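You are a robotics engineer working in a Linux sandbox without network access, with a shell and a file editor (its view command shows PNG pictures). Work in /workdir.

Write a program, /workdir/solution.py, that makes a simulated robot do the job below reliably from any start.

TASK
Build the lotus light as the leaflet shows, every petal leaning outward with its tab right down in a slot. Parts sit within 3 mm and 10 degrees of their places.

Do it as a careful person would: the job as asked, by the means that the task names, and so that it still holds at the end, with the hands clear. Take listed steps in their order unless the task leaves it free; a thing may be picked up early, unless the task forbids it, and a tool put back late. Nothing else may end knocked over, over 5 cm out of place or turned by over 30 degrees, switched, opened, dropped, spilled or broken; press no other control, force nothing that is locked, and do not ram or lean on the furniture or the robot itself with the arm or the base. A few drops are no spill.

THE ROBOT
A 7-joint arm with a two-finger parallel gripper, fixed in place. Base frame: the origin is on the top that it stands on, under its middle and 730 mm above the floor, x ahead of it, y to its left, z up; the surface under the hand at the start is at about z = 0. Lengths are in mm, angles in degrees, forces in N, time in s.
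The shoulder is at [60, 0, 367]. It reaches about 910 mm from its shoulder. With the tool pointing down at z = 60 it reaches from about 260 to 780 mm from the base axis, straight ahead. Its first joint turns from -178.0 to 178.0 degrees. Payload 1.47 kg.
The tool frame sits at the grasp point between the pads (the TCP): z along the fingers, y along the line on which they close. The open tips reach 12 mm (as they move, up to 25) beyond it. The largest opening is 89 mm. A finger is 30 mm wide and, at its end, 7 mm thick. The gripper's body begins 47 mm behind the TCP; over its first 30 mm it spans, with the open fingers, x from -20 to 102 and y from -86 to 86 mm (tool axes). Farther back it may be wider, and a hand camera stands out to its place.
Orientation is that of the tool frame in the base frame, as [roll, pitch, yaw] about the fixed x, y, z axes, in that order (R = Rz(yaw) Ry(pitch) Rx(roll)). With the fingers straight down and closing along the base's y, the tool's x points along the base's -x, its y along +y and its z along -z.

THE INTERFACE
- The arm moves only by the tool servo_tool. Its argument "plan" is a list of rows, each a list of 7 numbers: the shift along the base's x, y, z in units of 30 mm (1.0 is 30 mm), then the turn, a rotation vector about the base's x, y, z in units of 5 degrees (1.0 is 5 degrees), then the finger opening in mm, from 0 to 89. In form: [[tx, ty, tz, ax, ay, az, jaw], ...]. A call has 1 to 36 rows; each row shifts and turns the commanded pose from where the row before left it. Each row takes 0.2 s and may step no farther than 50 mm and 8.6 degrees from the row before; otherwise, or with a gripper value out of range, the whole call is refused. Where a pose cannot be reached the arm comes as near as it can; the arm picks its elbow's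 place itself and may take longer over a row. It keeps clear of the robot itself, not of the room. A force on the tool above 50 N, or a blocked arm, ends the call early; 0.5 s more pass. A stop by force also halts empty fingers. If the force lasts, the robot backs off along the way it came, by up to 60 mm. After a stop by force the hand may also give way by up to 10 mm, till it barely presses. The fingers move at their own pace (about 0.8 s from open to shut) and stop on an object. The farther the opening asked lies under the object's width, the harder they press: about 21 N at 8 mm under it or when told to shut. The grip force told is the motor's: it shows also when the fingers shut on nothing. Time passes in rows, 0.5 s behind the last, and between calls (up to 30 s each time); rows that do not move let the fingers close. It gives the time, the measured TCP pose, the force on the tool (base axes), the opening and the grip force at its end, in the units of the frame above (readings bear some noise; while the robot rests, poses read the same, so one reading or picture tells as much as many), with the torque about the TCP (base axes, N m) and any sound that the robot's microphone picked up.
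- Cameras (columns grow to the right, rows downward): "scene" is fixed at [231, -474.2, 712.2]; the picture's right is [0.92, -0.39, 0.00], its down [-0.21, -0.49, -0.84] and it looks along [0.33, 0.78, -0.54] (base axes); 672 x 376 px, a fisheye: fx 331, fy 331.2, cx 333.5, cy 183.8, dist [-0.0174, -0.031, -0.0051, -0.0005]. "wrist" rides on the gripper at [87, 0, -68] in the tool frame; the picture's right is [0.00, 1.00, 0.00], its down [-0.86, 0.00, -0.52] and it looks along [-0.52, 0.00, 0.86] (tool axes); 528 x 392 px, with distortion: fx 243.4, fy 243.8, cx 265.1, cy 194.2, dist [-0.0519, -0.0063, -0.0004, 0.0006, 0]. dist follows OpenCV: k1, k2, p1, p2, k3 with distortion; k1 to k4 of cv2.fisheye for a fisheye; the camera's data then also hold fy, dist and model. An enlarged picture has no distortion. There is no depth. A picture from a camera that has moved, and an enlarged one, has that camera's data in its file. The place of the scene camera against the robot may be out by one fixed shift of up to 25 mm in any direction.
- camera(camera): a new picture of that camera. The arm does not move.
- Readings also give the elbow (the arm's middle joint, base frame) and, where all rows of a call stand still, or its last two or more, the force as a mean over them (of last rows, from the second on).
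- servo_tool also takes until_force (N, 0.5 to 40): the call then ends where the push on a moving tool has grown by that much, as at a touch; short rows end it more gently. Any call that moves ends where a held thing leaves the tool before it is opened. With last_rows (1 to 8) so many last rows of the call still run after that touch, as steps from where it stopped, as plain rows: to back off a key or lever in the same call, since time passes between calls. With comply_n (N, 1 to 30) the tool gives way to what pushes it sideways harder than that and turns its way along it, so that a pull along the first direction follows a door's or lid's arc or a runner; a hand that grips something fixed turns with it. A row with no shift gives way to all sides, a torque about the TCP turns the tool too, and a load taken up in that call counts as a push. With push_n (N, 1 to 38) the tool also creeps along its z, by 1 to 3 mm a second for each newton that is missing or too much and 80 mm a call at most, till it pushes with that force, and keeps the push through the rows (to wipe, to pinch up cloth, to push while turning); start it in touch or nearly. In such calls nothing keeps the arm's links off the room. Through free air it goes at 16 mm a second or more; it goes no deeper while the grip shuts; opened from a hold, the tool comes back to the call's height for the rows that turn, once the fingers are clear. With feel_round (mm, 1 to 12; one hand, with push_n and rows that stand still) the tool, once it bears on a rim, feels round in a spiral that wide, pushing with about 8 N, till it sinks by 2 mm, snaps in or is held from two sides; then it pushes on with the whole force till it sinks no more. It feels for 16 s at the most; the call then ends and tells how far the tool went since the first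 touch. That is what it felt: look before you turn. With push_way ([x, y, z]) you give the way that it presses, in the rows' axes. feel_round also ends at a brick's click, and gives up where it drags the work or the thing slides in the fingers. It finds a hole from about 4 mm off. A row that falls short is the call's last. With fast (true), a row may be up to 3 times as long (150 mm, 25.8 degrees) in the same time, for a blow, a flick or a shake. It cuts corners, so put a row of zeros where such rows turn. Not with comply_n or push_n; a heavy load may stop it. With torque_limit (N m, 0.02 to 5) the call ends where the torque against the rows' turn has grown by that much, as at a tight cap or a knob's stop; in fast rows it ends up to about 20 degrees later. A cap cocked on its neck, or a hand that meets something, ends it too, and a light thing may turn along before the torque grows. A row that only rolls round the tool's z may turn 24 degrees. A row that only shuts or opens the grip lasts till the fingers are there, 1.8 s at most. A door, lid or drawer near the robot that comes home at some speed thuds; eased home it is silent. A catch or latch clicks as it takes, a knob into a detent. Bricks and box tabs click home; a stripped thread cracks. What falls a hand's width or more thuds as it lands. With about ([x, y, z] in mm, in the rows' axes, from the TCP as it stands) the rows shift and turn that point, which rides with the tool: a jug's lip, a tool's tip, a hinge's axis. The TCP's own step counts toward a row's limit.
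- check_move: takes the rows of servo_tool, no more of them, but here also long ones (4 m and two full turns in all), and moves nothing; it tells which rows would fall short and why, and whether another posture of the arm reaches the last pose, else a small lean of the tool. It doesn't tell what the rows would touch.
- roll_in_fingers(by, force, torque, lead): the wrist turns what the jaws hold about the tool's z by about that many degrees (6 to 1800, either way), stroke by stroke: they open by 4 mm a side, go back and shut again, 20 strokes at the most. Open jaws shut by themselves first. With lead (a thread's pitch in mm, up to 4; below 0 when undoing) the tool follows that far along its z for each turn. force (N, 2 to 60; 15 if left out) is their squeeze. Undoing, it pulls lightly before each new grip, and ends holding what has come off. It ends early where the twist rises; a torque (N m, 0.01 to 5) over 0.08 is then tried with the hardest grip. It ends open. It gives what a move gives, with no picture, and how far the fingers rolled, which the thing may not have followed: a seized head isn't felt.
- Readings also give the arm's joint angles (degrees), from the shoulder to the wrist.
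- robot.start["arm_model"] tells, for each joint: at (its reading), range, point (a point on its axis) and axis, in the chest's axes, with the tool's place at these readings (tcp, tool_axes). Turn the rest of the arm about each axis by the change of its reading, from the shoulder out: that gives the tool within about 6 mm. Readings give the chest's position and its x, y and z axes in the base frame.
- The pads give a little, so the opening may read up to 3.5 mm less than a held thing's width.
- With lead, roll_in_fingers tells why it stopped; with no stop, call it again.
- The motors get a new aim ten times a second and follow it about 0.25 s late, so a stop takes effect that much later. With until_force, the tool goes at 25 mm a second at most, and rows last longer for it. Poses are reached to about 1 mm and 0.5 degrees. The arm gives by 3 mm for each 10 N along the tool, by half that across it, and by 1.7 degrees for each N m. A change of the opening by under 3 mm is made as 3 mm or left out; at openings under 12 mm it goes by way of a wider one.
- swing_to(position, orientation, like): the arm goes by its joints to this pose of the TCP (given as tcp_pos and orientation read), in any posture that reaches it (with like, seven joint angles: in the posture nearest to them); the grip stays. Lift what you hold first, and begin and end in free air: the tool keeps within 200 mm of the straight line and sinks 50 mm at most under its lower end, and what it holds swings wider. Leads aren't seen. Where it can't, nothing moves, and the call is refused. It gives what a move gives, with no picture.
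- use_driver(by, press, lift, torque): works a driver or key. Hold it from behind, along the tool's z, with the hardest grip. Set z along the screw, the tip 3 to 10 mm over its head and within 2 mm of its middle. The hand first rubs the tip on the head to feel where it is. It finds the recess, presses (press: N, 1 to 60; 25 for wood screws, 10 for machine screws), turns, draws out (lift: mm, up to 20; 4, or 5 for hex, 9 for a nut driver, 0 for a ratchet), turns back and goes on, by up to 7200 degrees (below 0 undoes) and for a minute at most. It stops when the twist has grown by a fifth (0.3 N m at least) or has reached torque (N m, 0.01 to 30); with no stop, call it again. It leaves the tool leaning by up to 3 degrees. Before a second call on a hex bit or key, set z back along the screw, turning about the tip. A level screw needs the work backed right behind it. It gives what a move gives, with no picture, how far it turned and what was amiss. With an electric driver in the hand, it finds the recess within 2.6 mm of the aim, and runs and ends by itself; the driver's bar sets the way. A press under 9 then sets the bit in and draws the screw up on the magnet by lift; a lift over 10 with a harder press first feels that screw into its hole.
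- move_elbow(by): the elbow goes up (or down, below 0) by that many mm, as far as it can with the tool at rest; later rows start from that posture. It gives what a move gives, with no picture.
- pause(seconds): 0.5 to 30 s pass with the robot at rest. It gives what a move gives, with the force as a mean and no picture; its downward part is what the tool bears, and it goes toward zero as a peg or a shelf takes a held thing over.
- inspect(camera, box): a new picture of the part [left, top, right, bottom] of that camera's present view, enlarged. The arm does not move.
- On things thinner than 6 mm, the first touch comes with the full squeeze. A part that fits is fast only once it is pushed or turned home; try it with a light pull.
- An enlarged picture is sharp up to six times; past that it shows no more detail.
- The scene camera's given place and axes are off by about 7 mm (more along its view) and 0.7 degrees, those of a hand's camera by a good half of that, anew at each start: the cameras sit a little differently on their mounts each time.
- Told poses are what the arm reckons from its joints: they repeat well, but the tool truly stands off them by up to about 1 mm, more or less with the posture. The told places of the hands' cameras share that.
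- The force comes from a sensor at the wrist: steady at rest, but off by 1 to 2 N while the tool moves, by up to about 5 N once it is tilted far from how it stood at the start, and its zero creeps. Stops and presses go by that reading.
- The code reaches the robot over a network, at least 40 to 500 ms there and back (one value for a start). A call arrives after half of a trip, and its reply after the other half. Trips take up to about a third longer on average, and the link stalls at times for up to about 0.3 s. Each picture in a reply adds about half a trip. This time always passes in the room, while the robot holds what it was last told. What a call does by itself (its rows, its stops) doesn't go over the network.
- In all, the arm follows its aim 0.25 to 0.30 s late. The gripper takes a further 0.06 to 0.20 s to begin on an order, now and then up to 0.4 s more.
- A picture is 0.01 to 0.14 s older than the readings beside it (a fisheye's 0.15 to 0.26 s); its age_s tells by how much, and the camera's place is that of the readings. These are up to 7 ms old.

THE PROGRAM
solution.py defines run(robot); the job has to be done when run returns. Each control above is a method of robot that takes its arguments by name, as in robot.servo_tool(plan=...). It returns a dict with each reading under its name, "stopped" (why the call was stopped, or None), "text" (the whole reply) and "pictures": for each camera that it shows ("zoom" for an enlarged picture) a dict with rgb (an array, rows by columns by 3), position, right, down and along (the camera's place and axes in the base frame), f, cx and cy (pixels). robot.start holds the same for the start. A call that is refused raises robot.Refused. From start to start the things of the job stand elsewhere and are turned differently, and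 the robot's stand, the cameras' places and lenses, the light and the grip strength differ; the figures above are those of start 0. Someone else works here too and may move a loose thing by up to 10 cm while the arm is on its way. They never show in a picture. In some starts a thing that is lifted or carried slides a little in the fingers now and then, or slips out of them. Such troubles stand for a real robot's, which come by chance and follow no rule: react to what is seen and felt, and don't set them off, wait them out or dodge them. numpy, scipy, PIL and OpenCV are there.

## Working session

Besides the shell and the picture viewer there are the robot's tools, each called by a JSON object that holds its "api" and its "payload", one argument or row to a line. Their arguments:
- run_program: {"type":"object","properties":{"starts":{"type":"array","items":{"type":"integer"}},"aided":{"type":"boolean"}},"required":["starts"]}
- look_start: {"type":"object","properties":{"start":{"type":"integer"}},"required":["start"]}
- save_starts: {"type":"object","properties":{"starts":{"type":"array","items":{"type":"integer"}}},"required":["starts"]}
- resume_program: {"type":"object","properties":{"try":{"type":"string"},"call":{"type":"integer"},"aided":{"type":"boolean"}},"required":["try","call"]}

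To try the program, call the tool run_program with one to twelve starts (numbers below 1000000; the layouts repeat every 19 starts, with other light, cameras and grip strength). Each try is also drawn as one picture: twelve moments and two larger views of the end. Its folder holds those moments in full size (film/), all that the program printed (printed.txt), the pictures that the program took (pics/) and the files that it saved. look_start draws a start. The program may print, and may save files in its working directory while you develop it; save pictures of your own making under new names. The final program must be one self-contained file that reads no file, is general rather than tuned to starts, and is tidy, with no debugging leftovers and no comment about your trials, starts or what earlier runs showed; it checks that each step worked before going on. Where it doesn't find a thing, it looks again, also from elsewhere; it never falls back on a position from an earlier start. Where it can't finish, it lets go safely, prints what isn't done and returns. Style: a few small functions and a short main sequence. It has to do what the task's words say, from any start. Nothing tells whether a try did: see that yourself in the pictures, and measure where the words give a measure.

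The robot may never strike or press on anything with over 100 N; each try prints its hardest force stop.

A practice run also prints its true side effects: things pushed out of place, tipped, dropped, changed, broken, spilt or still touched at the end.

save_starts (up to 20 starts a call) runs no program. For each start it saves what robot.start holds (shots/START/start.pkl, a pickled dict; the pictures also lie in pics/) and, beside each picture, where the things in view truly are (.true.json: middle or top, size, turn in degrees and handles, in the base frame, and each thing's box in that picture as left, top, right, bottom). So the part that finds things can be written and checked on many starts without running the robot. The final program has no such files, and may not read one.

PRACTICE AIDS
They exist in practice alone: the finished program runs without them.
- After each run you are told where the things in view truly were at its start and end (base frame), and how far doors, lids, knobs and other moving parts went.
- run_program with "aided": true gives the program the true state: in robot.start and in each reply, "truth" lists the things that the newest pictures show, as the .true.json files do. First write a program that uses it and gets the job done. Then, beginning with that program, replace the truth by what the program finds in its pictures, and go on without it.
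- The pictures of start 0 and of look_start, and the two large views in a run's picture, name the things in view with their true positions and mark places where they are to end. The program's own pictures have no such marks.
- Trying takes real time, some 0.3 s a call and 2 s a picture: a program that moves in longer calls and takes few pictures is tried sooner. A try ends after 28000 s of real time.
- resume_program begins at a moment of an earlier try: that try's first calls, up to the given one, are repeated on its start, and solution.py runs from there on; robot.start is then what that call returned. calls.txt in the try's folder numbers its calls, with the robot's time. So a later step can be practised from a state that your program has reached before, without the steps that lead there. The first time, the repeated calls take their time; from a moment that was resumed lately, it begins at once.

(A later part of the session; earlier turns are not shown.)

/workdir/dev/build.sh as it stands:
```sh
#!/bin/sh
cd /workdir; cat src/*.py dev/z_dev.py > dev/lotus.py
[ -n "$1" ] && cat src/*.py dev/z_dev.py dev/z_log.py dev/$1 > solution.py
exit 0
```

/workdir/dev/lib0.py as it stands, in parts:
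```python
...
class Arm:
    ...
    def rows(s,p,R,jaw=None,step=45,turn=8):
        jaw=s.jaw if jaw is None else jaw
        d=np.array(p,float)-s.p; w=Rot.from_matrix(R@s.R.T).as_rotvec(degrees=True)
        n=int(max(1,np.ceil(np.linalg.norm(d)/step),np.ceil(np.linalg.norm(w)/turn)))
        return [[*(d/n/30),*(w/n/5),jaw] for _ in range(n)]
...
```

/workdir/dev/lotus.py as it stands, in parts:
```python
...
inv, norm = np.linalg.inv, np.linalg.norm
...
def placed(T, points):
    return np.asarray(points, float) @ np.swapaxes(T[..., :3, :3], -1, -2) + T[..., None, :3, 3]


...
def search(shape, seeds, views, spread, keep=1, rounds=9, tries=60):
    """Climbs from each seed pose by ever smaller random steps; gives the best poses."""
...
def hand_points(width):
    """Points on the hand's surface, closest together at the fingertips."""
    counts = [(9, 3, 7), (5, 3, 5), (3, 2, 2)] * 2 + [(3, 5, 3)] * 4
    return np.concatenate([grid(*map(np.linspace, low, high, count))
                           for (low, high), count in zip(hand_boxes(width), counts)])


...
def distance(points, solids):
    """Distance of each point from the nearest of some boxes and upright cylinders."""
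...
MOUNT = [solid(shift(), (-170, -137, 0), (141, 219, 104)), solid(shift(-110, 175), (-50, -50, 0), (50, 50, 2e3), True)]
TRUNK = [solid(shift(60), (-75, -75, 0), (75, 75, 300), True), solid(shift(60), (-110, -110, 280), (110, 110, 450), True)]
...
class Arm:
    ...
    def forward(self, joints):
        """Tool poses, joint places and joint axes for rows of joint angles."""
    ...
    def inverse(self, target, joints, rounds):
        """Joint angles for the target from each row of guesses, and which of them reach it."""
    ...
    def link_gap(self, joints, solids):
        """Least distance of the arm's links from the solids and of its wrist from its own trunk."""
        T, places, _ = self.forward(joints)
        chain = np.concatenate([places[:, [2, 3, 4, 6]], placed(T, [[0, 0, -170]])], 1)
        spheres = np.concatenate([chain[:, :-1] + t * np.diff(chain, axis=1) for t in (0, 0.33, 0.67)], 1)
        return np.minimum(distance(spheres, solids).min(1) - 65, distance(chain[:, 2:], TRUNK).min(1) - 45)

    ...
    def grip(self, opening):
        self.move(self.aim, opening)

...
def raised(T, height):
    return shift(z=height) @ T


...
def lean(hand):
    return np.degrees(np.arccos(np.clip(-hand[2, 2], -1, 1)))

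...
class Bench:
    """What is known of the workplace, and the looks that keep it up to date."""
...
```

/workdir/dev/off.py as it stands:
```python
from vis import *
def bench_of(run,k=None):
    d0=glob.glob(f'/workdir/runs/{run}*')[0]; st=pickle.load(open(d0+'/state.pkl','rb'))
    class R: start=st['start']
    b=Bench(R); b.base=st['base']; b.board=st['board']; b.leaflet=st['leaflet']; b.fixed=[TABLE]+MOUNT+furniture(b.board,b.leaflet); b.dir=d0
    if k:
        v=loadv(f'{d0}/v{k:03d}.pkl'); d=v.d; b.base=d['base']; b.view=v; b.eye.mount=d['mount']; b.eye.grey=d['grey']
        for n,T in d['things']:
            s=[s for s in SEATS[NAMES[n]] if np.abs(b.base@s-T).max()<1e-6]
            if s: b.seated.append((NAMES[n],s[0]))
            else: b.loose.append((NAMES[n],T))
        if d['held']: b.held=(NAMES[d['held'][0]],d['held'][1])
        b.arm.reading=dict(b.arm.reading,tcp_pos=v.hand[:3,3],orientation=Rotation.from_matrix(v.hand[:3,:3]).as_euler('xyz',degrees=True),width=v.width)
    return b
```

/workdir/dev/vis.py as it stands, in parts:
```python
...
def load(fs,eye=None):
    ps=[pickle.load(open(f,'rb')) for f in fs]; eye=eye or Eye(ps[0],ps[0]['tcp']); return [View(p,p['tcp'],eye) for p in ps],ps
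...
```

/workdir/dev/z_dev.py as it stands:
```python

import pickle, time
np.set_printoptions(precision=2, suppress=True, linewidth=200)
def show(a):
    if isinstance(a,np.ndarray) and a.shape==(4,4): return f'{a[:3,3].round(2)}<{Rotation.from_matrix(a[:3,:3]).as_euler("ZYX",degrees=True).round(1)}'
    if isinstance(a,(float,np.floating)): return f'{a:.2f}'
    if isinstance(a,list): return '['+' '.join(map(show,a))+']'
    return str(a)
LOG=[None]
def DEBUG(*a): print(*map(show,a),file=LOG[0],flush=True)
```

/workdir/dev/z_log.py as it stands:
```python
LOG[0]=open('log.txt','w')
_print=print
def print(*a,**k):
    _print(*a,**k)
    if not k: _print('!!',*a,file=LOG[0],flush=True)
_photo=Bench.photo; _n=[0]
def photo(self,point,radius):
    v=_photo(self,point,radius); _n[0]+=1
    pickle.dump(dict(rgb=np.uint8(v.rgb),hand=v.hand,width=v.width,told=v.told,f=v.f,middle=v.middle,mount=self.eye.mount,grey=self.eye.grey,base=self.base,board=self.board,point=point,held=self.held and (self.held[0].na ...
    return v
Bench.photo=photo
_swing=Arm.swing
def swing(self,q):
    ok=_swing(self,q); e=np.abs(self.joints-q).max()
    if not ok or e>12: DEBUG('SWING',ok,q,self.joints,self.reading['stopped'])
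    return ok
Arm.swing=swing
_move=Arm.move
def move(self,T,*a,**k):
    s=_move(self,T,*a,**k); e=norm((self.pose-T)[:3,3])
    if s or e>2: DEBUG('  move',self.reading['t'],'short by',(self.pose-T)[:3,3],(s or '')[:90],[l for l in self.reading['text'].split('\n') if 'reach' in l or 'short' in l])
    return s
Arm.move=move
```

{"api": "run_program", "payload": {
  "starts": [9]
}}

```text
start 9: the program ran to its end; ended at 731 s after 320 calls; force stops 0; side effects: none; picture: runs/016_start9/film.png
truly, at the start (base frame, mm): electric tea light middle [440.0, -120.0, 25.0], turned -164.0 degrees; pink lotus petal middle [224.0, 247.0, 40.0], turned -90.0 degrees; pink lotus petal middle [314.0, 247.0, 40.0], turned -90.0 degrees; pink lotus petal middle [404.0, 247.0, 40.0], turned -90.0 degrees; pink lotus petal middle [269.0, 137.0, 40.0], turned -90.0 degrees; pink lotus petal middle [359.0, 137.0, 40.0], turned -90.0 degrees; white lotus petal middle [224.0, -440.0, 45.0], turned -90.0 degrees; white lotus petal middle [314.0, -440.0, 45.0], turned -90.0 degrees; white lotus petal middle [404.0, -440.0, 45.0], turned -90.0 degrees; white lotus petal middle [269.0, -340.0, 45.0], turned -90.0 degrees; white lotus petal middle [359.0, -340.0, 45.0], turned -90.0 degrees; lotus base middle [289.0, -100.0, 16.0], turned -90.0 degrees; lotus project board middle [324.0, -100.0, 11.0], turned -90.0 degrees; lotus leaflet middle [589.0, -100.0, 133.0], turned -90.0 degrees
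truly, at the end (base frame, mm): electric tea light middle [440.0, -120.0, 25.0], turned -164.0 degrees; pink lotus petal middle [224.0, 247.0, 40.0], turned -90.0 degrees; pink lotus petal middle [314.0, 247.0, 40.0], turned -90.0 degrees; pink lotus petal middle [404.0, 247.0, 40.0], turned -90.0 degrees; pink lotus petal middle [269.0, 137.0, 40.0], turned -90.0 degrees; pink lotus petal middle [359.0, 137.0, 40.0], turned -90.0 degrees; white lotus petal middle [224.0, -440.0, 45.0], turned -90.0 degrees; white lotus petal middle [314.0, -440.0, 45.0], turned -90.0 degrees; white lotus petal middle [269.0, -340.0, 45.0], turned -90.0 degrees; white lotus petal middle [359.0, -340.0, 45.0], turned -90.0 degrees; lotus project board middle [324.0, -100.0, 11.0], turned -90.0 degrees; lotus base middle [289.0, -100.0, 16.0], turned -90.0 degrees; lotus leaflet middle [589.0, -100.0, 133.0], turned -90.0 degrees
```

```bash
cd /workdir; cat > dev/t10.py <<'E'
from off import *
import re
b=bench_of('015'); a=b.arm; out=pickle.load(open('runs/016_start9/probe.pkl','rb'))
np.set_printoptions(precision=0,suppress=True)
def info(q):
    T,P,_=a.forward(q[None]); cam=placed(T[0],[87,0,-68])[0]; return f'tcp {T[0,:3,3]} cam {cam} r={norm(cam[:2]-[60,0]):.0f} elbow {P[0,3]} wrist {P[0,4]} lg {a.link_gap(q[None],MOUNT)[0]:.0f}'
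print('REFUSED')
for o in out:
    if o[0]=='swing' and not o[3]:
        Q=np.linspace(o[1],o[2],30); p=a.forward(Q)[0][:,:3,3]; d=p[-1]-p[0]; t=np.clip((p-p[0])@d/(d@d+1e-9),0,1)
        print(o[2],info(o[2]),'dev',norm(p-p[0]-t[:,None]*d,axis=1).max().round(),'sink',(min(p[0,2],p[-1,2])-p[:,2].min()).round())
print('OTHER')
for o in out:
    if o[0]=='swing' and o[3] and np.abs(o[2]-o[4])[[1,3,4,5,6]].max()>10: print(o[2],o[4],info(o[2]))
print('CHECK')
for o in out:
    if o[0]=='check':
        t=o[2]; print(o[1],info(o[1])[:22],t[:230].replace('\n',' ') if 'short' in t else 'ok')
E
python dev/t10.py > /tmp/o.txt; grep -c . /tmp/o.txt; sed -n '1,/CHECK/p' /tmp/o.txt | cut -c1-200
```

```text
164
REFUSED
[-102.  -97.   72.  171.   71.   94. -157.] tcp [ 206. -162.  190.] cam [249. -79. 248.] r=205 elbow [172. 275. 347.] wrist [224. -62. 428.] lg 20 dev 16.0 sink 0.0
[-156.   30.  116.  157.  164.  -40.   98.] tcp [206. -84. 190.] cam [240. -29. 279.] r=183 elbow [-36. -93. 633.] wrist [ 240. -173.  430.] lg 18 dev 168.0 sink 60.0
[-156.   30.  116.  157.  164.  -40.   98.] tcp [206. -84. 190.] cam [240. -29. 279.] r=183 elbow [-36. -93. 633.] wrist [ 240. -173.  430.] lg 18 dev 152.0 sink 53.0
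[  31.  -26.    3.  166.   22.   51. -134.] tcp [227. 171. 190.] cam [172. 201. 281.] r=230 elbow [-13. -40. 653.] wrist [223. 112. 441.] lg 42 dev 195.0 sink 0.0
OTHER
CHECK
```

```bash
cd /workdir; sed -n '/CHECK/,$p' /tmp/o.txt | cut -c1-250 | sort -k6 | awk '{print}' | head -170
```

```text
CHECK
[  28.  -35.  -15.  171.    0.   51. -132.] tcp [257.  83. 189.] c ok
[ -28.  -24.   44.  162.    6.   32. -110.] tcp [374.  30. 190.] c ok
[ -32.  -10.   14.  152.    8.   40. -141.] tcp [380. -99. 189.] c ok
[ -49.  -22.   16.  161.   20.   60. -160.] tcp [265. -87. 189.] c ok
[  19.  -30.   18.  168.   31.   50. -129.] tcp [232. 171. 190.] c ok
[ -11.  -25.   20.  164.   32.   59. -149.] tcp [270.  92. 190.] c ok
[  71.   20. -109.  147.   38.   52. -143.] tcp [ 349. -183.  190. ok
[ -95.  -20.   48.  156.   39.   44. -116.] tcp [ 296. -221.  190. ok
[ -17.  -21.   51.  155.   39.   48. -128.] tcp [307. 196. 190.] c ok
[-22. -18. -26. 168.   6.   9. -32.] tcp [ 315. -242.  190. ok
[ -22.  -18.  -13.  161.  -11.   35. -121.] tcp [ 318. -178.  190. ok
[-141.   24.  146.  161.  159.  -13.    1.] tcp [332.  29. 190.] c ok
[ 126.  -12.  -93.  139.  -14.   52. -162.] tcp [361. 201. 190.] c ok
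[  -2.  -26.  -55.  156.  -28.   51. -164.] tcp [ 227. -236.  190. ok
[-106.   33.  120.  159.  162.  -31.  -50.] tcp [245.  93. 190.] c would fall short: row 3, 4, 5, 6, 7, 8, 9 (row 3: the arm would meet the robot's body; short by 15.0 mm and 0.0 degrees; another posture of the arm reaches the last pose)
[-122.   22.  153.  160.  159.  -32.   24.] tcp [247.  70. 190.] c would fall short: row 6, 7, 8, 9 (row 6: the arm can't take that pose from this posture; short by 8.0 mm and 0.0 degrees; no clear posture reaches the last pose from here; it does wit
[  60.  -29.  -52.  160.  -32.   45. -129.] tcp [348.  64. 190.] c ok
[-133.   15.   91.  141.  162.  -35.  -23.] tcp [ 259. -202.  190. ok
[-115.   32.  128.  161.  160.  -37.  -56.] tcp [221.  52. 190.] c would fall short: row 3, 4, 5, 6, 7, 8, 9 (row 3: the arm would meet the robot's body; short by 8.0 mm and 0.0 degrees; another posture of the arm reaches the last pose)
[-160.   20.  114.  150.  163.  -37.  122.] tcp [ 212. -161.  190. ok
[-119.   -7.  111.  142.  167.  -38.  -75.] tcp [ 296. -102.  190. ok
[-148.   18.  132.  155.  159.  -38.  166.] tcp [237. -84. 190.] c ok
[-130.   22.  110.  150.  136.  -39. -107.] tcp [ 269. -170.  190. ok
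[ -7. -14. -29. 159.  -4.  25. -29.] tcp [ 359. -191.  190. ok
[-112.   29.  134.  161.  153.  -41.  -39.] tcp [222.  34. 190.] c would fall short: row 5, 6, 7, 8, 9 (row 5: the arm would meet the robot's body; short by 13.0 mm and 0.0 degrees; another posture of the arm reaches the last pose)
[-100.   27.   78.  137.  166.  -45.   79.] tcp [298. -74. 189.] c ok
[-142.  -12.  129.  142.  167.  -45.  136.] tcp [ 240. -123.  190. ok
[ -19.  -43.  -49.  171.  -46.   43. -157.] tcp [ 209. -222.  190. ok
[-131.   27.   95.  148.  161.  -46. -110.] tcp [ 216. -103.  190. ok
[  -5.  -14.  -36.  160.  -50.   20. -113.] tcp [ 350. -226.  190. ok
[-104.  -38.   74.  152. -127.  -51.  -75.] tcp [303. -36. 190.] c ok
[-110.   40.   74.  132.  162.  -53. -108.] tcp [ 268. -120.  190. ok
[-109.   35.   64.  123.  154.  -59. -132.] tcp [ 226. -232.  190. ok
[   7.  -75.  -78.  166.  -78.   63. -166.] tcp [ 255. -233.  190. ok
[ -9. -35.  17. 171.  -9.  53. -52.] tcp [263. -34. 190.] c ok
[ 154.  -83.  -75.  151.  104.  -84. -164.] tcp [235. 207. 189.] c ok
[ -58.   68.  107.  154.  110.  -64. -165.] tcp [294. 135. 190.] c ok
[  55.  -61.  -78.  147.  112.  -56. -166.] tcp [ 297. -198.  189. ok
[ 121.  -52.  -76.  149.  114.  -40. -164.] tcp [329. 187. 189.] c ok
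[  55.  -68.  -70.  161.  115.  -73. -164.] tcp [ 208. -141.  190. ok
[ 160.  -63.  -97.  118.  115.  -84. -164.] tcp [368. 174. 190.] c ok
[ 137.  -50.  -83.  164.  117.  -78. -166.] tcp [237.  14. 190.] c ok
[ 146.  -55.  -90.  133.  118.  -68. -158.] tcp [340. 167. 190.] c ok
[ -60.   50.   83.  147.  118.  -82. -166.] tcp [277. -70. 190.] c ok
[-33. -19. -18. 168. -79.  12. -91.] tcp [ 303. -231.  190. ok
[  51.  -49.  -65.  159.  124.  -48. -164.] tcp [ 266. -113.  190. ok
[ 165.  -49.  -99.  140.  125.  -78. -159.] tcp [257. 118. 189.] c ok
[ -78.   40.   99.  153.  130.  -63. -163.] tcp [253. -30. 190.] c ok
[  60.  -29.  -74.  148.  137.  -39. -161.] tcp [ 301. -126.  190. ok
[  73.  -37.  -99.  136.  137.  -62. -152.] tcp [ 234. -183.  190. ok
[  82.  -34. -109.  124.  139.  -54. -155.] tcp [ 309. -233.  190. ok
[  84.   -6.  -36.  149.  141.  -24. -109.] tcp [332. 157. 190.] c ok
[  98.  -26. -103.  132.  141.  -44. -141.] tcp [ 369. -110.  189. ok
[  -7.   30.   54.  121.  151.  -59. -162.] tcp [314. 162. 190.] c ok
[  90.  -30.  -97.  144.  155.  -55. -135.] tcp [228. -42. 189.] c ok
[ -32.   39.   77.  137.  155.  -59. -122.] tcp [207. 133. 190.] c ok
[ 108.  -14.  -90.  142.  158.  -40. -122.] tcp [311.  42. 190.] c ok
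[  56.  -16.  -92.  143.  159.  -44. -149.] tcp [ 221. -163.  190. ok
[  46.  -42. -102.  132.  159.  -48.  -90.] tcp [ 237. -207.  190. ok
[ 55. -19. -42. 162.  16.  24. -78.] tcp [377. 129. 190.] c ok
[  81.  -18.  -83.  147.  160.  -46. -143.] tcp [254. -30. 190.] c ok
[ -85.   21.   60.  129.  161.  -47. -123.] tcp [ 313. -152.  190. ok
[  91.  -37. -110.  126.  162.  -51.   80.] tcp [335. -82. 191.] c ok
[   3.   28.   54.  124.  162.  -57. -141.] tcp [232. 214. 190.] c ok
[  62.  -20.   -7.  161.  163.  -30. -135.] tcp [210. 135. 190.] c would fall short: row 6, 7, 8, 9 (row 6: the arm can't take that pose from this posture; short by 6.0 mm and 0.0 degrees; another posture of the arm reaches the last pose)
[  65.  -18.  -70.  151.  163.  -44. -128.] tcp [235. -26. 190.] c ok
[ -35.   30.   61.  128.  163.  -56. -134.] tcp [282. 101. 190.] c ok
[  53.  -13.   -6.  155.  164.  -28. -137.] tcp [252. 142. 190.] c ok
[  -0.   -7.  -47.  146.  164.  -33. -137.] tcp [ 206. -212.  190. ok
[  80.  -11.  -37.  150.  164.  -33. -153.] tcp [253. 138. 190.] c ok
[  61.  -14.  -41.  154.  164.  -38. -152.] tcp [251.  42. 189.] c ok
[  96.  -14.  -60.  152.  164.  -43. -158.] tcp [214.  85. 190.] c ok
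[  61.   -6.  -49.  145.  165.  -33. -137.] tcp [321.  16. 190.] c ok
[ 15.  -4.  13. 147.  23.  40.  72.] tcp [370. 206. 190.] c ok
[-45. -13.  13. 160. -14.  24.  56.] tcp [ 348. -204.  190. ok
[-15. -25.   1. 171.  46.  24. -87.] tcp [360. -51. 190.] c ok
[-81. -33.  74. 158.  23.  29.  60.] tcp [ 380. -136.  191. ok
[ -0. -22.  -2. 167.  30.  28.  99.] tcp [371.  14. 190.] c ok
[-83. -34.  34. 171.  46.  35. -67.] tcp [ 227. -228.  190. ok
[-20. -26.  52. 160.  25.  39.  58.] tcp [342. 128. 189.] c ok
[-21. -38. -37. 171. -35.  40.  28.] tcp [ 229. -202.  190. ok
[-24. -22. -32. 161. -26.  41. -69.] tcp [ 228. -245.  190. ok
[-39. -24.  47. 161.  -6.  41. -72.] tcp [350. -36. 190.] c ok
[  9. -36.  34. 171.  42.  40. -76.] tcp [267. 173. 190.] c ok
[-83. -15.  27. 156.  30.  45.  57.] tcp [ 266. -239.  189. ok
[-33. -30.  -1. 169. -14.  45. 117.] tcp [ 247. -160.  191. ok
[ -2. -32.  54. 167.  46.  27. -16.] tcp [310. 199. 190.] c ok
[-21.  -2. -16. 142.   8.  49.  30.] tcp [ 356. -194.  190. ok
[-24. -28. -30. 164. -19.  50.   8.] tcp [ 216. -195.  190. ok
[-87. -46.  42. 171.  40.  57.  30.] tcp [ 207. -167.  190. ok
[-76. -48.  41. 172.  46.  74.  23.] tcp [233. -65. 190.] c ok
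[-84. -35.  53. 162.  34.  78.  -5.] tcp [220. -57. 190.] c ok
[  6.   2.  33. 139. -11.  56. -22.] tcp [348. 198. 190.] c ok
[  -8.   35.  -62.  130. -112.  -66. -151.] tcp [ 348. -221.  189. ok
[ 56. -18. -37. 158. -12.  37. -71.] tcp [355. 128. 189.] c ok
[  30.  -12.  -27.  163. -121.  -19. -107.] tcp [305. 162. 190.] c ok
[  30.   37.  -83.  145. -122.  -69.    2.] tcp [296. -73. 190.] c ok
[ 14. -28. -41. 169. -14.  21. -37.] tcp [365. -77. 190.] c ok
[   4.   -3.  -11.  157. -142.  -40. -140.] tcp [239. 116. 190.] c ok
[ -37.   16.  -44.  134. -146.  -51. -152.] tcp [ 206. -236.  190. ok
[ -21.  -12.    7.  156. -151.  -30.  -79.] tcp [298.  31. 190.] c ok
[ -21.  -34.   34.  166. -154.  -33.   -2.] tcp [228.  58. 189.] c would fall short: row 5, 6, 7, 8, 9 (row 5: the arm would meet the robot's body; short by 8.0 mm and 0.0 degrees; no clear posture reaches the last pose from here; it does with the to
[  -5.   11.  -51.  134. -154.  -40.   84.] tcp [ 284. -209.  190. ok
[ -26.   -1.   -8.  146. -159.  -37.   73.] tcp [299. -67. 190.] c ok
[ -62.  -16.   56.  153. -161.  -40.  138.] tcp [250.   8. 190.] c ok
[  85.   19. -101.  144. -162.  -22. -163.] tcp [365. -99. 190.] c ok
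[  41.    5.  -70.  140. -164.  -37.  104.] tcp [316. -94. 190.] c ok
[ 58. -37. -30. 170. -19.  51.  41.] tcp [243. 128. 191.] c ok
[ 76. -22. -46. 158. -20.  40. -93.] tcp [316. 177. 191.] c ok
[ -4. -10.  26. 153. -21.  57. -37.] tcp [336.  28. 190.] c ok
[ 35. -21.  11. 163. -23.  44. 120.] tcp [291. 151. 191.] c ok
[ 82. -19. -41. 158. -24.  39. -93.] tcp [298. 217. 190.] c ok
[  1. -13. -35. 154. -28.  41. -69.] tcp [ 326. -204.  190. ok
[ 65. -20.  -7. 162. -36.  48. 128.] tcp [261. 191. 190.] c ok
[-73.  28. 109. 151. 160. -36. -59.] tcp [225. 148. 190.] c ok
[-91.  32.  94. 143. 160. -36. -63.] tcp [323.  45. 190.] c ok
[-77.  15. 121. 150. 159. -37.  23.] tcp [243. 131. 190.] c ok
[-11.  -4.  -6. 154. 144. -37. 122.] tcp [ 220. -173.  190. ok
[-11.  -4.   3. 150. 160. -39. -60.] tcp [ 246. -102.  190. ok
[-21.  10. -17. 132. 161. -39. 104.] tcp [ 249. -247.  190. ok
[-34.  10.  77. 139. 165. -40. -65.] tcp [271. 164. 190.] c ok
[100. -20. -79. 146. 162. -40. -83.] tcp [275.  73. 191.] c ok
[-34.  -2.  12. 148. 159. -40. 126.] tcp [ 218. -151.  190. ok
[ 88. -53. -53. 171. -45.  56. -47.] tcp [212. 174. 190.] c ok
[-42.  12.  36. 132. 164. -46. -19.] tcp [325. -73. 190.] c ok
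[ 66. -59. -52. 172. -49.  72.  -4.] tcp [248.  56. 190.] c ok
[108. -40. -98. 138. 159. -49. -94.] tcp [285.  73. 190.] c ok
[-36.  15.  44. 133. 165. -50.   6.] tcp [306.   1. 189.] c ok
[-76.  16. 107. 160. 126. -50. 156.] tcp [272. -46. 190.] c ok
[-43.  17.  47. 132. 165. -51.  14.] tcp [303. -13. 190.] c ok
[-59.  15.  45. 135. 165. -52.   7.] tcp [272. -85. 190.] c ok
[ 43. -79. -77. 169. -53.  72. -69.] tcp [274.  16. 190.] c ok
[-24.  31.  58. 123. 164. -54.  56.] tcp [303. 152. 190.] c ok
[ -7. -36. -51. 171. -60.  28.  40.] tcp [ 283. -205.  190. ok
[139. -47. -83. 145. 134. -60. -98.] tcp [233. 140. 190.] c ok
[ 90. -83. -67. 171. -70.  86.  76.] tcp [255. 119. 190.] c ok
[ 19. -46. -53. 171. -79.  55. -73.] tcp [ 292. -173.  190. ok
[-21.  59.  81. 121. 118. -82.  16.] tcp [360. 155. 189.] c ok
[ -3. -11.  25. 162. 113. -14. 104.] tcp [376. -26. 189.] c ok
[ 86.  -3.  -8. 160. 132. -40. 145.] tcp [249. 124. 190.] c would fall short: row 7, 8, 9 (row 7: the arm would meet the robot's body; short by 9.0 mm and 0.0 degrees; no clear posture reaches the last pose from here; it does with the tool turned by 
[ -5.  14.  57. 142. 132. -47. 140.] tcp [328. 112. 190.] c ok
[ 62.  -5. -34. 154. 149. -41. 136.] tcp [266.  -6. 190.] c ok
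[ 40.   4.  20. 145. 159. -46. -32.] tcp [227. 131. 190.] c ok
[ -2. -32. -51. 161. 160. -17. -22.] tcp [ 247. -175.  190. ok
[ 22. -13. -60. 150. 161. -39. -45.] tcp [ 210. -157.  190. ok
[ 79. -37. -72. 157. 162. -40. -80.] tcp [216.  71. 190.] c ok
[ 70. -19. -57. 153. 163. -38. -64.] tcp [258.  36. 190.] c ok
[ 13.   4. -24. 142. 163. -42. 127.] tcp [ 273. -114.  190. ok
[ 26.  10.  32. 136. 163. -48. -17.] tcp [228. 172. 190.] c ok
[ 12.  -5.  25. 152. 164. -42. -45.] tcp [236.  54. 190.] c ok
[  2.  11. -14. 134. 164. -45. -48.] tcp [ 299. -122.  190. ok
[ -6.  18.  41. 125. 164. -46.  17.] tcp [341. 151. 190.] c ok
[  1.  30.  50. 120. 164. -58.  40.] tcp [255. 211. 190.] c ok
[ 17.  -8.  36. 150. 165. -32.  81.] tcp [254. 144. 190.] c ok
[ 27. -18.   0. 161. 165. -35.  84.] tcp [233.  29. 190.] c ok
[ 43. -16. -20. 158. 165. -37.  80.] tcp [236.  36. 190.] c ok
[ -1.   9.  26. 137. 165. -48. -19.] tcp [291.  55. 189.] c ok
```

```bash
cd /workdir; cat > dev/z_probe.py <<'E'
def run(robot):
    b=Bench(robot); a=b.arm; a.grip(40)
    def sw(q):
        try:
            T=a.forward(q[None])[0][0]; a.reading=robot.swing_to(position=T[:3,3].tolist(),orientation=Rotation.from_matrix(T[:3,:3]).as_euler('xyz',degrees=True).tolist(),like=q.tolist()); return 'ok '+str(a.joints)
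        except robot.Refused as e: return 'NO '+str(e)
    for g,d in (([-91.21,-51.19,-7.69,159.11,7.92,64.79,115.6],[-100,-15,0,135,0,60,115]),([62.1,18.7,-98.83,144.85,-150.97,-41.64,-89.32],[-30,-15,0,135,0,60,-89])):
        g=np.array(g); d=np.array(d,float); print(sw(d)); print('goal',sw(g))
        for j in range(7):
            for s in (-12,12):
                q=g.copy(); q[j]+=s
                if a.forward(q[None])[0][0,2,3]<140: continue
                sw(d); r=sw(q); print(j+1,s,r[:60],'->',sw(g)[:60] if r[0]=='o' else '')
        sw(d)
E
dev/build.sh z_probe.py
```

```text
(no output)
```

{"api": "run_program", "payload": {
  "starts": [9]
}}

```text
start 9: the program ran to its end; ended at 187 s after 81 calls; force stops 0; side effects: none; picture: runs/017_start9/film.png
truly, at the start (base frame, mm): electric tea light middle [440.0, -120.0, 25.0], turned -164.0 degrees; pink lotus petal middle [224.0, 247.0, 40.0], turned -90.0 degrees; pink lotus petal middle [314.0, 247.0, 40.0], turned -90.0 degrees; pink lotus petal middle [404.0, 247.0, 40.0], turned -90.0 degrees; pink lotus petal middle [269.0, 137.0, 40.0], turned -90.0 degrees; pink lotus petal middle [359.0, 137.0, 40.0], turned -90.0 degrees; white lotus petal middle [224.0, -440.0, 45.0], turned -90.0 degrees; white lotus petal middle [314.0, -440.0, 45.0], turned -90.0 degrees; white lotus petal middle [404.0, -440.0, 45.0], turned -90.0 degrees; white lotus petal middle [269.0, -340.0, 45.0], turned -90.0 degrees; white lotus petal middle [359.0, -340.0, 45.0], turned -90.0 degrees; lotus base middle [289.0, -100.0, 16.0], turned -90.0 degrees; lotus project board middle [324.0, -100.0, 11.0], turned -90.0 degrees; lotus leaflet middle [589.0, -100.0, 133.0], turned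 -90.0 degrees
truly, at the end (base frame, mm): electric tea light middle [440.0, -120.0, 25.0], turned -164.0 degrees; pink lotus petal middle [224.0, 247.0, 40.0], turned -90.0 degrees; pink lotus petal middle [314.0, 247.0, 40.0], turned -90.0 degrees; pink lotus petal middle [404.0, 247.0, 40.0], turned -90.0 degrees; pink lotus petal middle [269.0, 137.0, 40.0], turned -90.0 degrees; pink lotus petal middle [359.0, 137.0, 40.0], turned -90.0 degrees; white lotus petal middle [224.0, -440.0, 45.0], turned -90.0 degrees; white lotus petal middle [314.0, -440.0, 45.0], turned -90.0 degrees; white lotus petal middle [404.0, -440.0, 45.0], turned -90.0 degrees; white lotus petal middle [269.0, -340.0, 45.0], turned -90.0 degrees; white lotus petal middle [359.0, -340.0, 45.0], turned -90.0 degrees; lotus leaflet middle [589.0, -100.0, 133.0], turned -90.0 degrees; lotus base middle [289.0, -100.0, 16.0], turned -90.0 degrees; lotus project board middle [324.0, -100.0, 11.0], turned -90.0 degrees
o way there; nothing moved -> 
2 -12 ok [-91.6 -63.3  -7.3 159.2   8.3  64.8 115.3] -> NO it found no way there; nothing moved
2 12 ok [-91.2 -39.5  -7.6 159.3   7.8  64.7 115.8] -> NO it found no way there; nothing moved
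3 -12 NO it found no way there; nothing moved -> 
3 12 ok [-90.7 -51.4   4.  159.2   7.4  64.7 116.1] -> NO it found no way there; nothing moved
4 -12 NO it found no way there; nothing moved -> 
4 12 NO it found no way there; nothing moved -> 
5 -12 NO it found no way there; nothing moved -> 
5 12 NO it found no way there; nothing moved -> 
6 -12 NO it found no way there; nothing moved -> 
6 12 NO it found no way there; nothing moved -> 
7 -12 NO it found no way there; nothing moved -> 
7 12 NO it found no way there; nothing moved -> 
ok [-30.  -15.1   0.2 135.2  -0.3  59.9 -88.9]
goal ok [  62.    19.2  -99.   145.1 -150.1  -41.7  -90.4]
1 -12 ok [  50.2   18.8  -99.1  144.9 -150.8  -41.7  -89.7] -> ok [  62.1   19.9  -99.1  145.  -149.7  -42.1  -90.6]
1 12 ok [  74.3   18.8  -99.1  144.9 -150.9  -41.6  -89.5] -> ok [  62.2   18.   -98.7  144.8 -151.8  -41.3  -88.5]
2 -12 ok [  64.1    7.9 -101.7  145.6 -149.   -41.9  -91.9] -> ok [  61.3   18.9  -98.2  144.7 -150.7  -41.9  -89.5]
2 12 ok [  62.1   30.8  -98.7  144.8 -151.1  -41.7  -89. ] -> ok [  62.4   18.7  -98.8  144.8 -151.   -41.5  -89. ]
3 -12 ok [  60.7   20.4 -110.5  145.3 -148.7  -42.4  -92.3] -> ok [  62.2   19.2  -99.   145.  -150.5  -41.8  -89.8]
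3 12 ok [  62.4   18.   -86.8  144.9 -151.8  -41.1  -88.4] -> ok [  62.1   18.8  -99.   144.9 -150.8  -41.8  -89.6]
4 -12 ok [  61.9   19.3  -98.9  132.9 -150.5  -41.9  -89.7] -> ok [  63.3   18.7  -99.9  145.1 -150.9  -41.5  -89.4]
4 12 ok [  62.2   18.8  -99.1  157.  -150.8  -41.6  -89.7] -> ok [  61.4   19.2  -98.4  144.7 -150.2  -42.1  -90.1]
5 -12 ok [  62.7   19.1  -99.7  145.2 -162.4  -41.6  -90.2] -> ok [  62.3   19.1  -99.1  144.9 -150.7  -41.8  -89.4]
5 12 ok [  62.2   18.9  -98.9  144.9 -138.9  -41.7  -89.1] -> ok [  62.5   18.6  -99.1  144.9 -151.3  -41.6  -89.1]
6 -12 ok [  62.8   18.7  -99.3  144.9 -151.2  -53.5  -89.1] -> ok [  61.5   19.3  -98.8  144.9 -150.   -42.1  -90.8]
6 12 ok [  61.8   18.5  -98.7  144.9 -151.   -29.7  -89.5] -> ok [  62.4   18.3  -98.7  144.8 -151.8  -41.3  -88.2]
7 -12 ok [  62.2   18.6  -99.1  145.  -151.1  -41.5 -101.4] -> ok [  62.3   18.9  -99.1  145.  -150.6  -41.6  -89.8]
7 12 ok [  61.7   18.9  -98.7  144.8 -150.6  -41.8  -77.8] -> ok [  61.6   18.7  -98.3  144.7 -151.   -41.8  -89.4]
```

```bash
cd /workdir; cat > dev/t10.py <<'E'
from off import *
import re
b=bench_of('015'); a=b.arm; out=pickle.load(open('runs/016_start9/probe.pkl','rb'))
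np.set_printoptions(precision=0,suppress=True); rows=[]
for o in out:
    if o[0]=='check':
        q=o[1][None]; T=a.forward(q)[0][0]; m=re.search(r'short: row (\d)',o[2]); n=int(m[1]) if m else 9; ok=True
        for k in range(1,n+1):
            H=raised(T,-15*k); q,r=a.inverse(H,q,8); ok&=r[0]
        P=a.forward(q)[1]; chain=np.concatenate([P[:,[4,6]],placed(H[None],[[0,0,-170]])],1)
        hp=placed(H,hand_points(40))
        rows.append((bool(m),min(a.link_gap(q,MOUNT)[0],distance(hp,MOUNT+TRUNK).min()),f"{'FAIL' if m else 'ok  '} ik {ok} link {a.link_gap(q,MOUNT)[0]:.0f} trunk {distance(chain,TRUNK)[0]} hand-mount {distance(hp,MOUNT).min():.0f} hand-trunk {distance(hp,TRUNK).min():.0f} lean {lean(H):.0f} {q[0]} {H[:3,3]} {o[2][40:90] if m else ''}",ok))
for r in sorted(rows,key=lambda r:r[1]):
    if r[0] or r[1]<22 or not r[3]: print(r[2])
E
python dev/t10.py
```

```text
FAIL ik True link -25 trunk [110.  87.  85.] hand-mount -22 hand-trunk 41 lean 29 [124.  31. -38. 160. 129. -10. 165.] [249. 124.  85.] e arm would meet the robot's body; short by 9.0 mm
ok   ik True link 17 trunk [115.  94.  79.] hand-mount -25 hand-trunk 42 lean 29 [  76.  -19. -135.  162.  152.   17.  -21.] [ 247. -175.   55.] 
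FAIL ik True link -8 trunk [85. 40. 37.] hand-mount 45 hand-trunk -19 lean 13 [ -30.  -14.   47.  169. -152.  -10.   -2.] [228.  58. 114.]  5: the arm would meet the robot's body; short by 
ok   ik False link 17 trunk [113. 112. 110.] hand-mount -15 hand-trunk 60 lean 13 [111.  27. -40. 161. 114.   4. 157.] [254. 144.  55.] 
FAIL ik False link 17 trunk [114.  65.  63.] hand-mount 39 hand-trunk -9 lean 9 [-60.   3.  92. 163. 153.  -8.  33.] [247.  70. 100.]  the arm can't take that pose from this posture; s
FAIL ik True link 6 trunk [118.  51.  51.] hand-mount 42 hand-trunk -9 lean 13 [-104.   24.  113.  162.  159.  -26.  -59.] [221.  52. 145.] 9 (row 3: the arm would meet the robot's body; sho
ok   ik False link 12 trunk [72. 77. 57.] hand-mount -6 hand-trunk 14 lean 9 [ 92.  21. -42. 169. 127.   6. 148.] [233.  29.  55.] 
FAIL ik True link 7 trunk [119.  53.  52.] hand-mount 36 hand-trunk -4 lean 4 [-84.  11. 100. 163. 157. -19. -48.] [222.  34. 115.]  5: the arm would meet the robot's body; short by 
ok   ik False link 35 trunk [138. 139. 137.] hand-mount -2 hand-trunk 60 lean 7 [  85.  -18. -161.  157. -109.    2. -100.] [ 209. -222.   55.] 
FAIL ik True link 23 trunk [130.  71.  68.] hand-mount 56 hand-trunk -0 lean 21 [-94.  28. 104. 160. 159. -21. -51.] [245.  93. 145.] 9 (row 3: the arm would meet the robot's body; sho
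ok   ik False link 21 trunk [66. 72. 63.] hand-mount 5 hand-trunk 25 lean 4 [ 165.  -14. -128.  171.   95.  -14.  165.] [236.  36.  55.] 
ok   ik True link 35 trunk [ 93. 121. 120.] hand-mount 5 hand-trunk 57 lean 3 [ 126.  -50. -110.  165.  -96.   44.  -20.] [212. 174.  55.] 
ok   ik True link 36 trunk [134. 108. 107.] hand-mount 8 hand-trunk 27 lean 2 [ 31.  17.  22. 158. 120.  -8.  72.] [243. 131.  55.] 
ok   ik True link 28 trunk [185. 121. 124.] hand-mount 9 hand-trunk 52 lean 18 [ 55.  29.  11. 146. 135. -26.   0.] [227. 131.  55.] 
ok   ik True link 30 trunk [180. 103. 107.] hand-mount 9 hand-trunk 50 lean 16 [-90.  36.  51. 149. 139. -25. -93.] [ 216. -103.   55.] 
ok   ik False link 10 trunk [55. 97. 93.] hand-mount 28 hand-trunk 41 lean 16 [  49.   48.  -59.  170.  -61.  -59. -163.] [298.  31.  55.] 
ok   ik True link 35 trunk [ 96. 119. 120.] hand-mount 10 hand-trunk 52 lean 5 [-142.  -31.  113.  165.   88.   33.   -1.] [ 207. -167.   55.] 
ok   ik True link 24 trunk [137.  87.  69.] hand-mount 11 hand-trunk 30 lean 23 [ 123.  -36. -123.  157.  142.  -13.  -71.] [216.  71.  55.] 
ok   ik False link 12 trunk [ 57. 120. 112.] hand-mount 49 hand-trunk 66 lean 28 [  71.   58.  -49.  166.  -43.  -74. -157.] [305. 162.  55.] 
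ok   ik True link 34 trunk [161. 105. 105.] hand-mount 13 hand-trunk 57 lean 9 [-86.  22.  40. 153. 142.  -9. 144.] [ 212. -161.   55.] 
ok   ik False link 14 trunk [59. 97. 92.] hand-mount 31 hand-trunk 69 lean 13 [-18.  56.  64. 170.  60. -61. -42.] [252. 142.  55.] 
FAIL ik False link 15 trunk [74. 64. 60.] hand-mount 32 hand-trunk 22 lean 12 [ 11.  -4.  61. 171. 123.  -6. -75.] [210. 135. 100.]  the arm can't take that pose from this posture; s
ok   ik False link 18 trunk [ 63. 138. 129.] hand-mount 77 hand-trunk 83 lean 28 [ 136.  -53. -133.  165.   38.  -67.  151.] [376. -26.  54.] 
ok   ik True link 35 trunk [93. 92. 92.] hand-mount 18 hand-trunk 55 lean 2 [  69.  -62. -107.  166.   80.  -58. -147.] [ 208. -141.   55.] 
ok   ik True link 18 trunk [63. 84. 84.] hand-mount 46 hand-trunk 56 lean 1 [ 154.  -20. -124.  171.   80.  -17.  -57.] [251.  42.  54.] 
ok   ik True link 37 trunk [158. 110. 111.] hand-mount 19 hand-trunk 50 lean 15 [-10.  25.  -3. 152. 132. -16. 165.] [ 218. -151.   55.] 
ok   ik True link 36 trunk [140. 106. 106.] hand-mount 19 hand-trunk 55 lean 0 [ 119.  -19. -149.  157.  122.  -12.    2.] [ 210. -157.   55.] 
ok   ik True link 35 trunk [160. 102. 101.] hand-mount 19 hand-trunk 54 lean 16 [-18.  28.  51. 153. 143.  -8. -47.] [225. 148.  55.] 
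ok   ik True link 20 trunk [160. 156. 149.] hand-mount 87 hand-trunk 94 lean 20 [103.  34. -48. 152. 136.  13. -84.] [332. 157.  55.] 
ok   ik True link 20 trunk [87. 91. 76.] hand-mount 23 hand-trunk 37 lean 26 [ 165.  -59. -125.  163.   86.  -70. -144.] [237.  14.  55.] 
ok   ik True link 29 trunk [113. 158. 153.] hand-mount 21 hand-trunk 88 lean 16 [  21.  -75. -114.  160. -115.   52. -155.] [ 255. -233.   55.] 
ok   ik True link 31 trunk [236. 158. 161.] hand-mount 21 hand-trunk 78 lean 14 [ 41.  32.  21. 137. 144. -30.   7.] [228. 172.  55.] 
ok   ik False link 22 trunk [ 67. 123. 125.] hand-mount 35 hand-trunk 54 lean 12 [ -12.    9.   32.  171.   26.   10. -154.] [257.  83.  54.] 
ok   ik False link 30 trunk [ 75. 101. 103.] hand-mount 39 hand-trunk 51 lean 8 [  86.  -88. -107.  169. -105.   93.   12.] [248.  56.  55.] 
ok   ik False link 41 trunk [138. 136. 128.] hand-mount 30 hand-trunk 70 lean 7 [ 129.  -17. -165.  157.  105.   -9.  -65.] [ 206. -212.   55.] 
ok   ik False link 31 trunk [ 76. 117. 120.] hand-mount 60 hand-trunk 51 lean 20 [ 43.  11. -43. 169. -41.  15. -21.] [263. -34.  55.] 
ok   ik False link 34 trunk [ 79. 108. 107.] hand-mount 46 hand-trunk 59 lean 4 [ 108.  -53. -109.  168. -105.   50.   90.] [255. 119.  55.] 
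ok   ik False link 42 trunk [176. 148. 142.] hand-mount 58 hand-trunk 102 lean 18 [ -76.   20.   22.  150. -150.    7.  137.] [ 283. -205.   55.] 
ok   ik False link 47 trunk [202. 154. 167.] hand-mount 51 hand-trunk 99 lean 26 [ 165.  -78. -113.  142.   95.  -85. -144.] [257. 118.  54.] 
ok   ik False link 74 trunk [211. 123. 133.] hand-mount 51 hand-trunk 62 lean 23 [-165.  -34.  158.  141.  165.  -23.  149.] [ 240. -123.   55.] 
```

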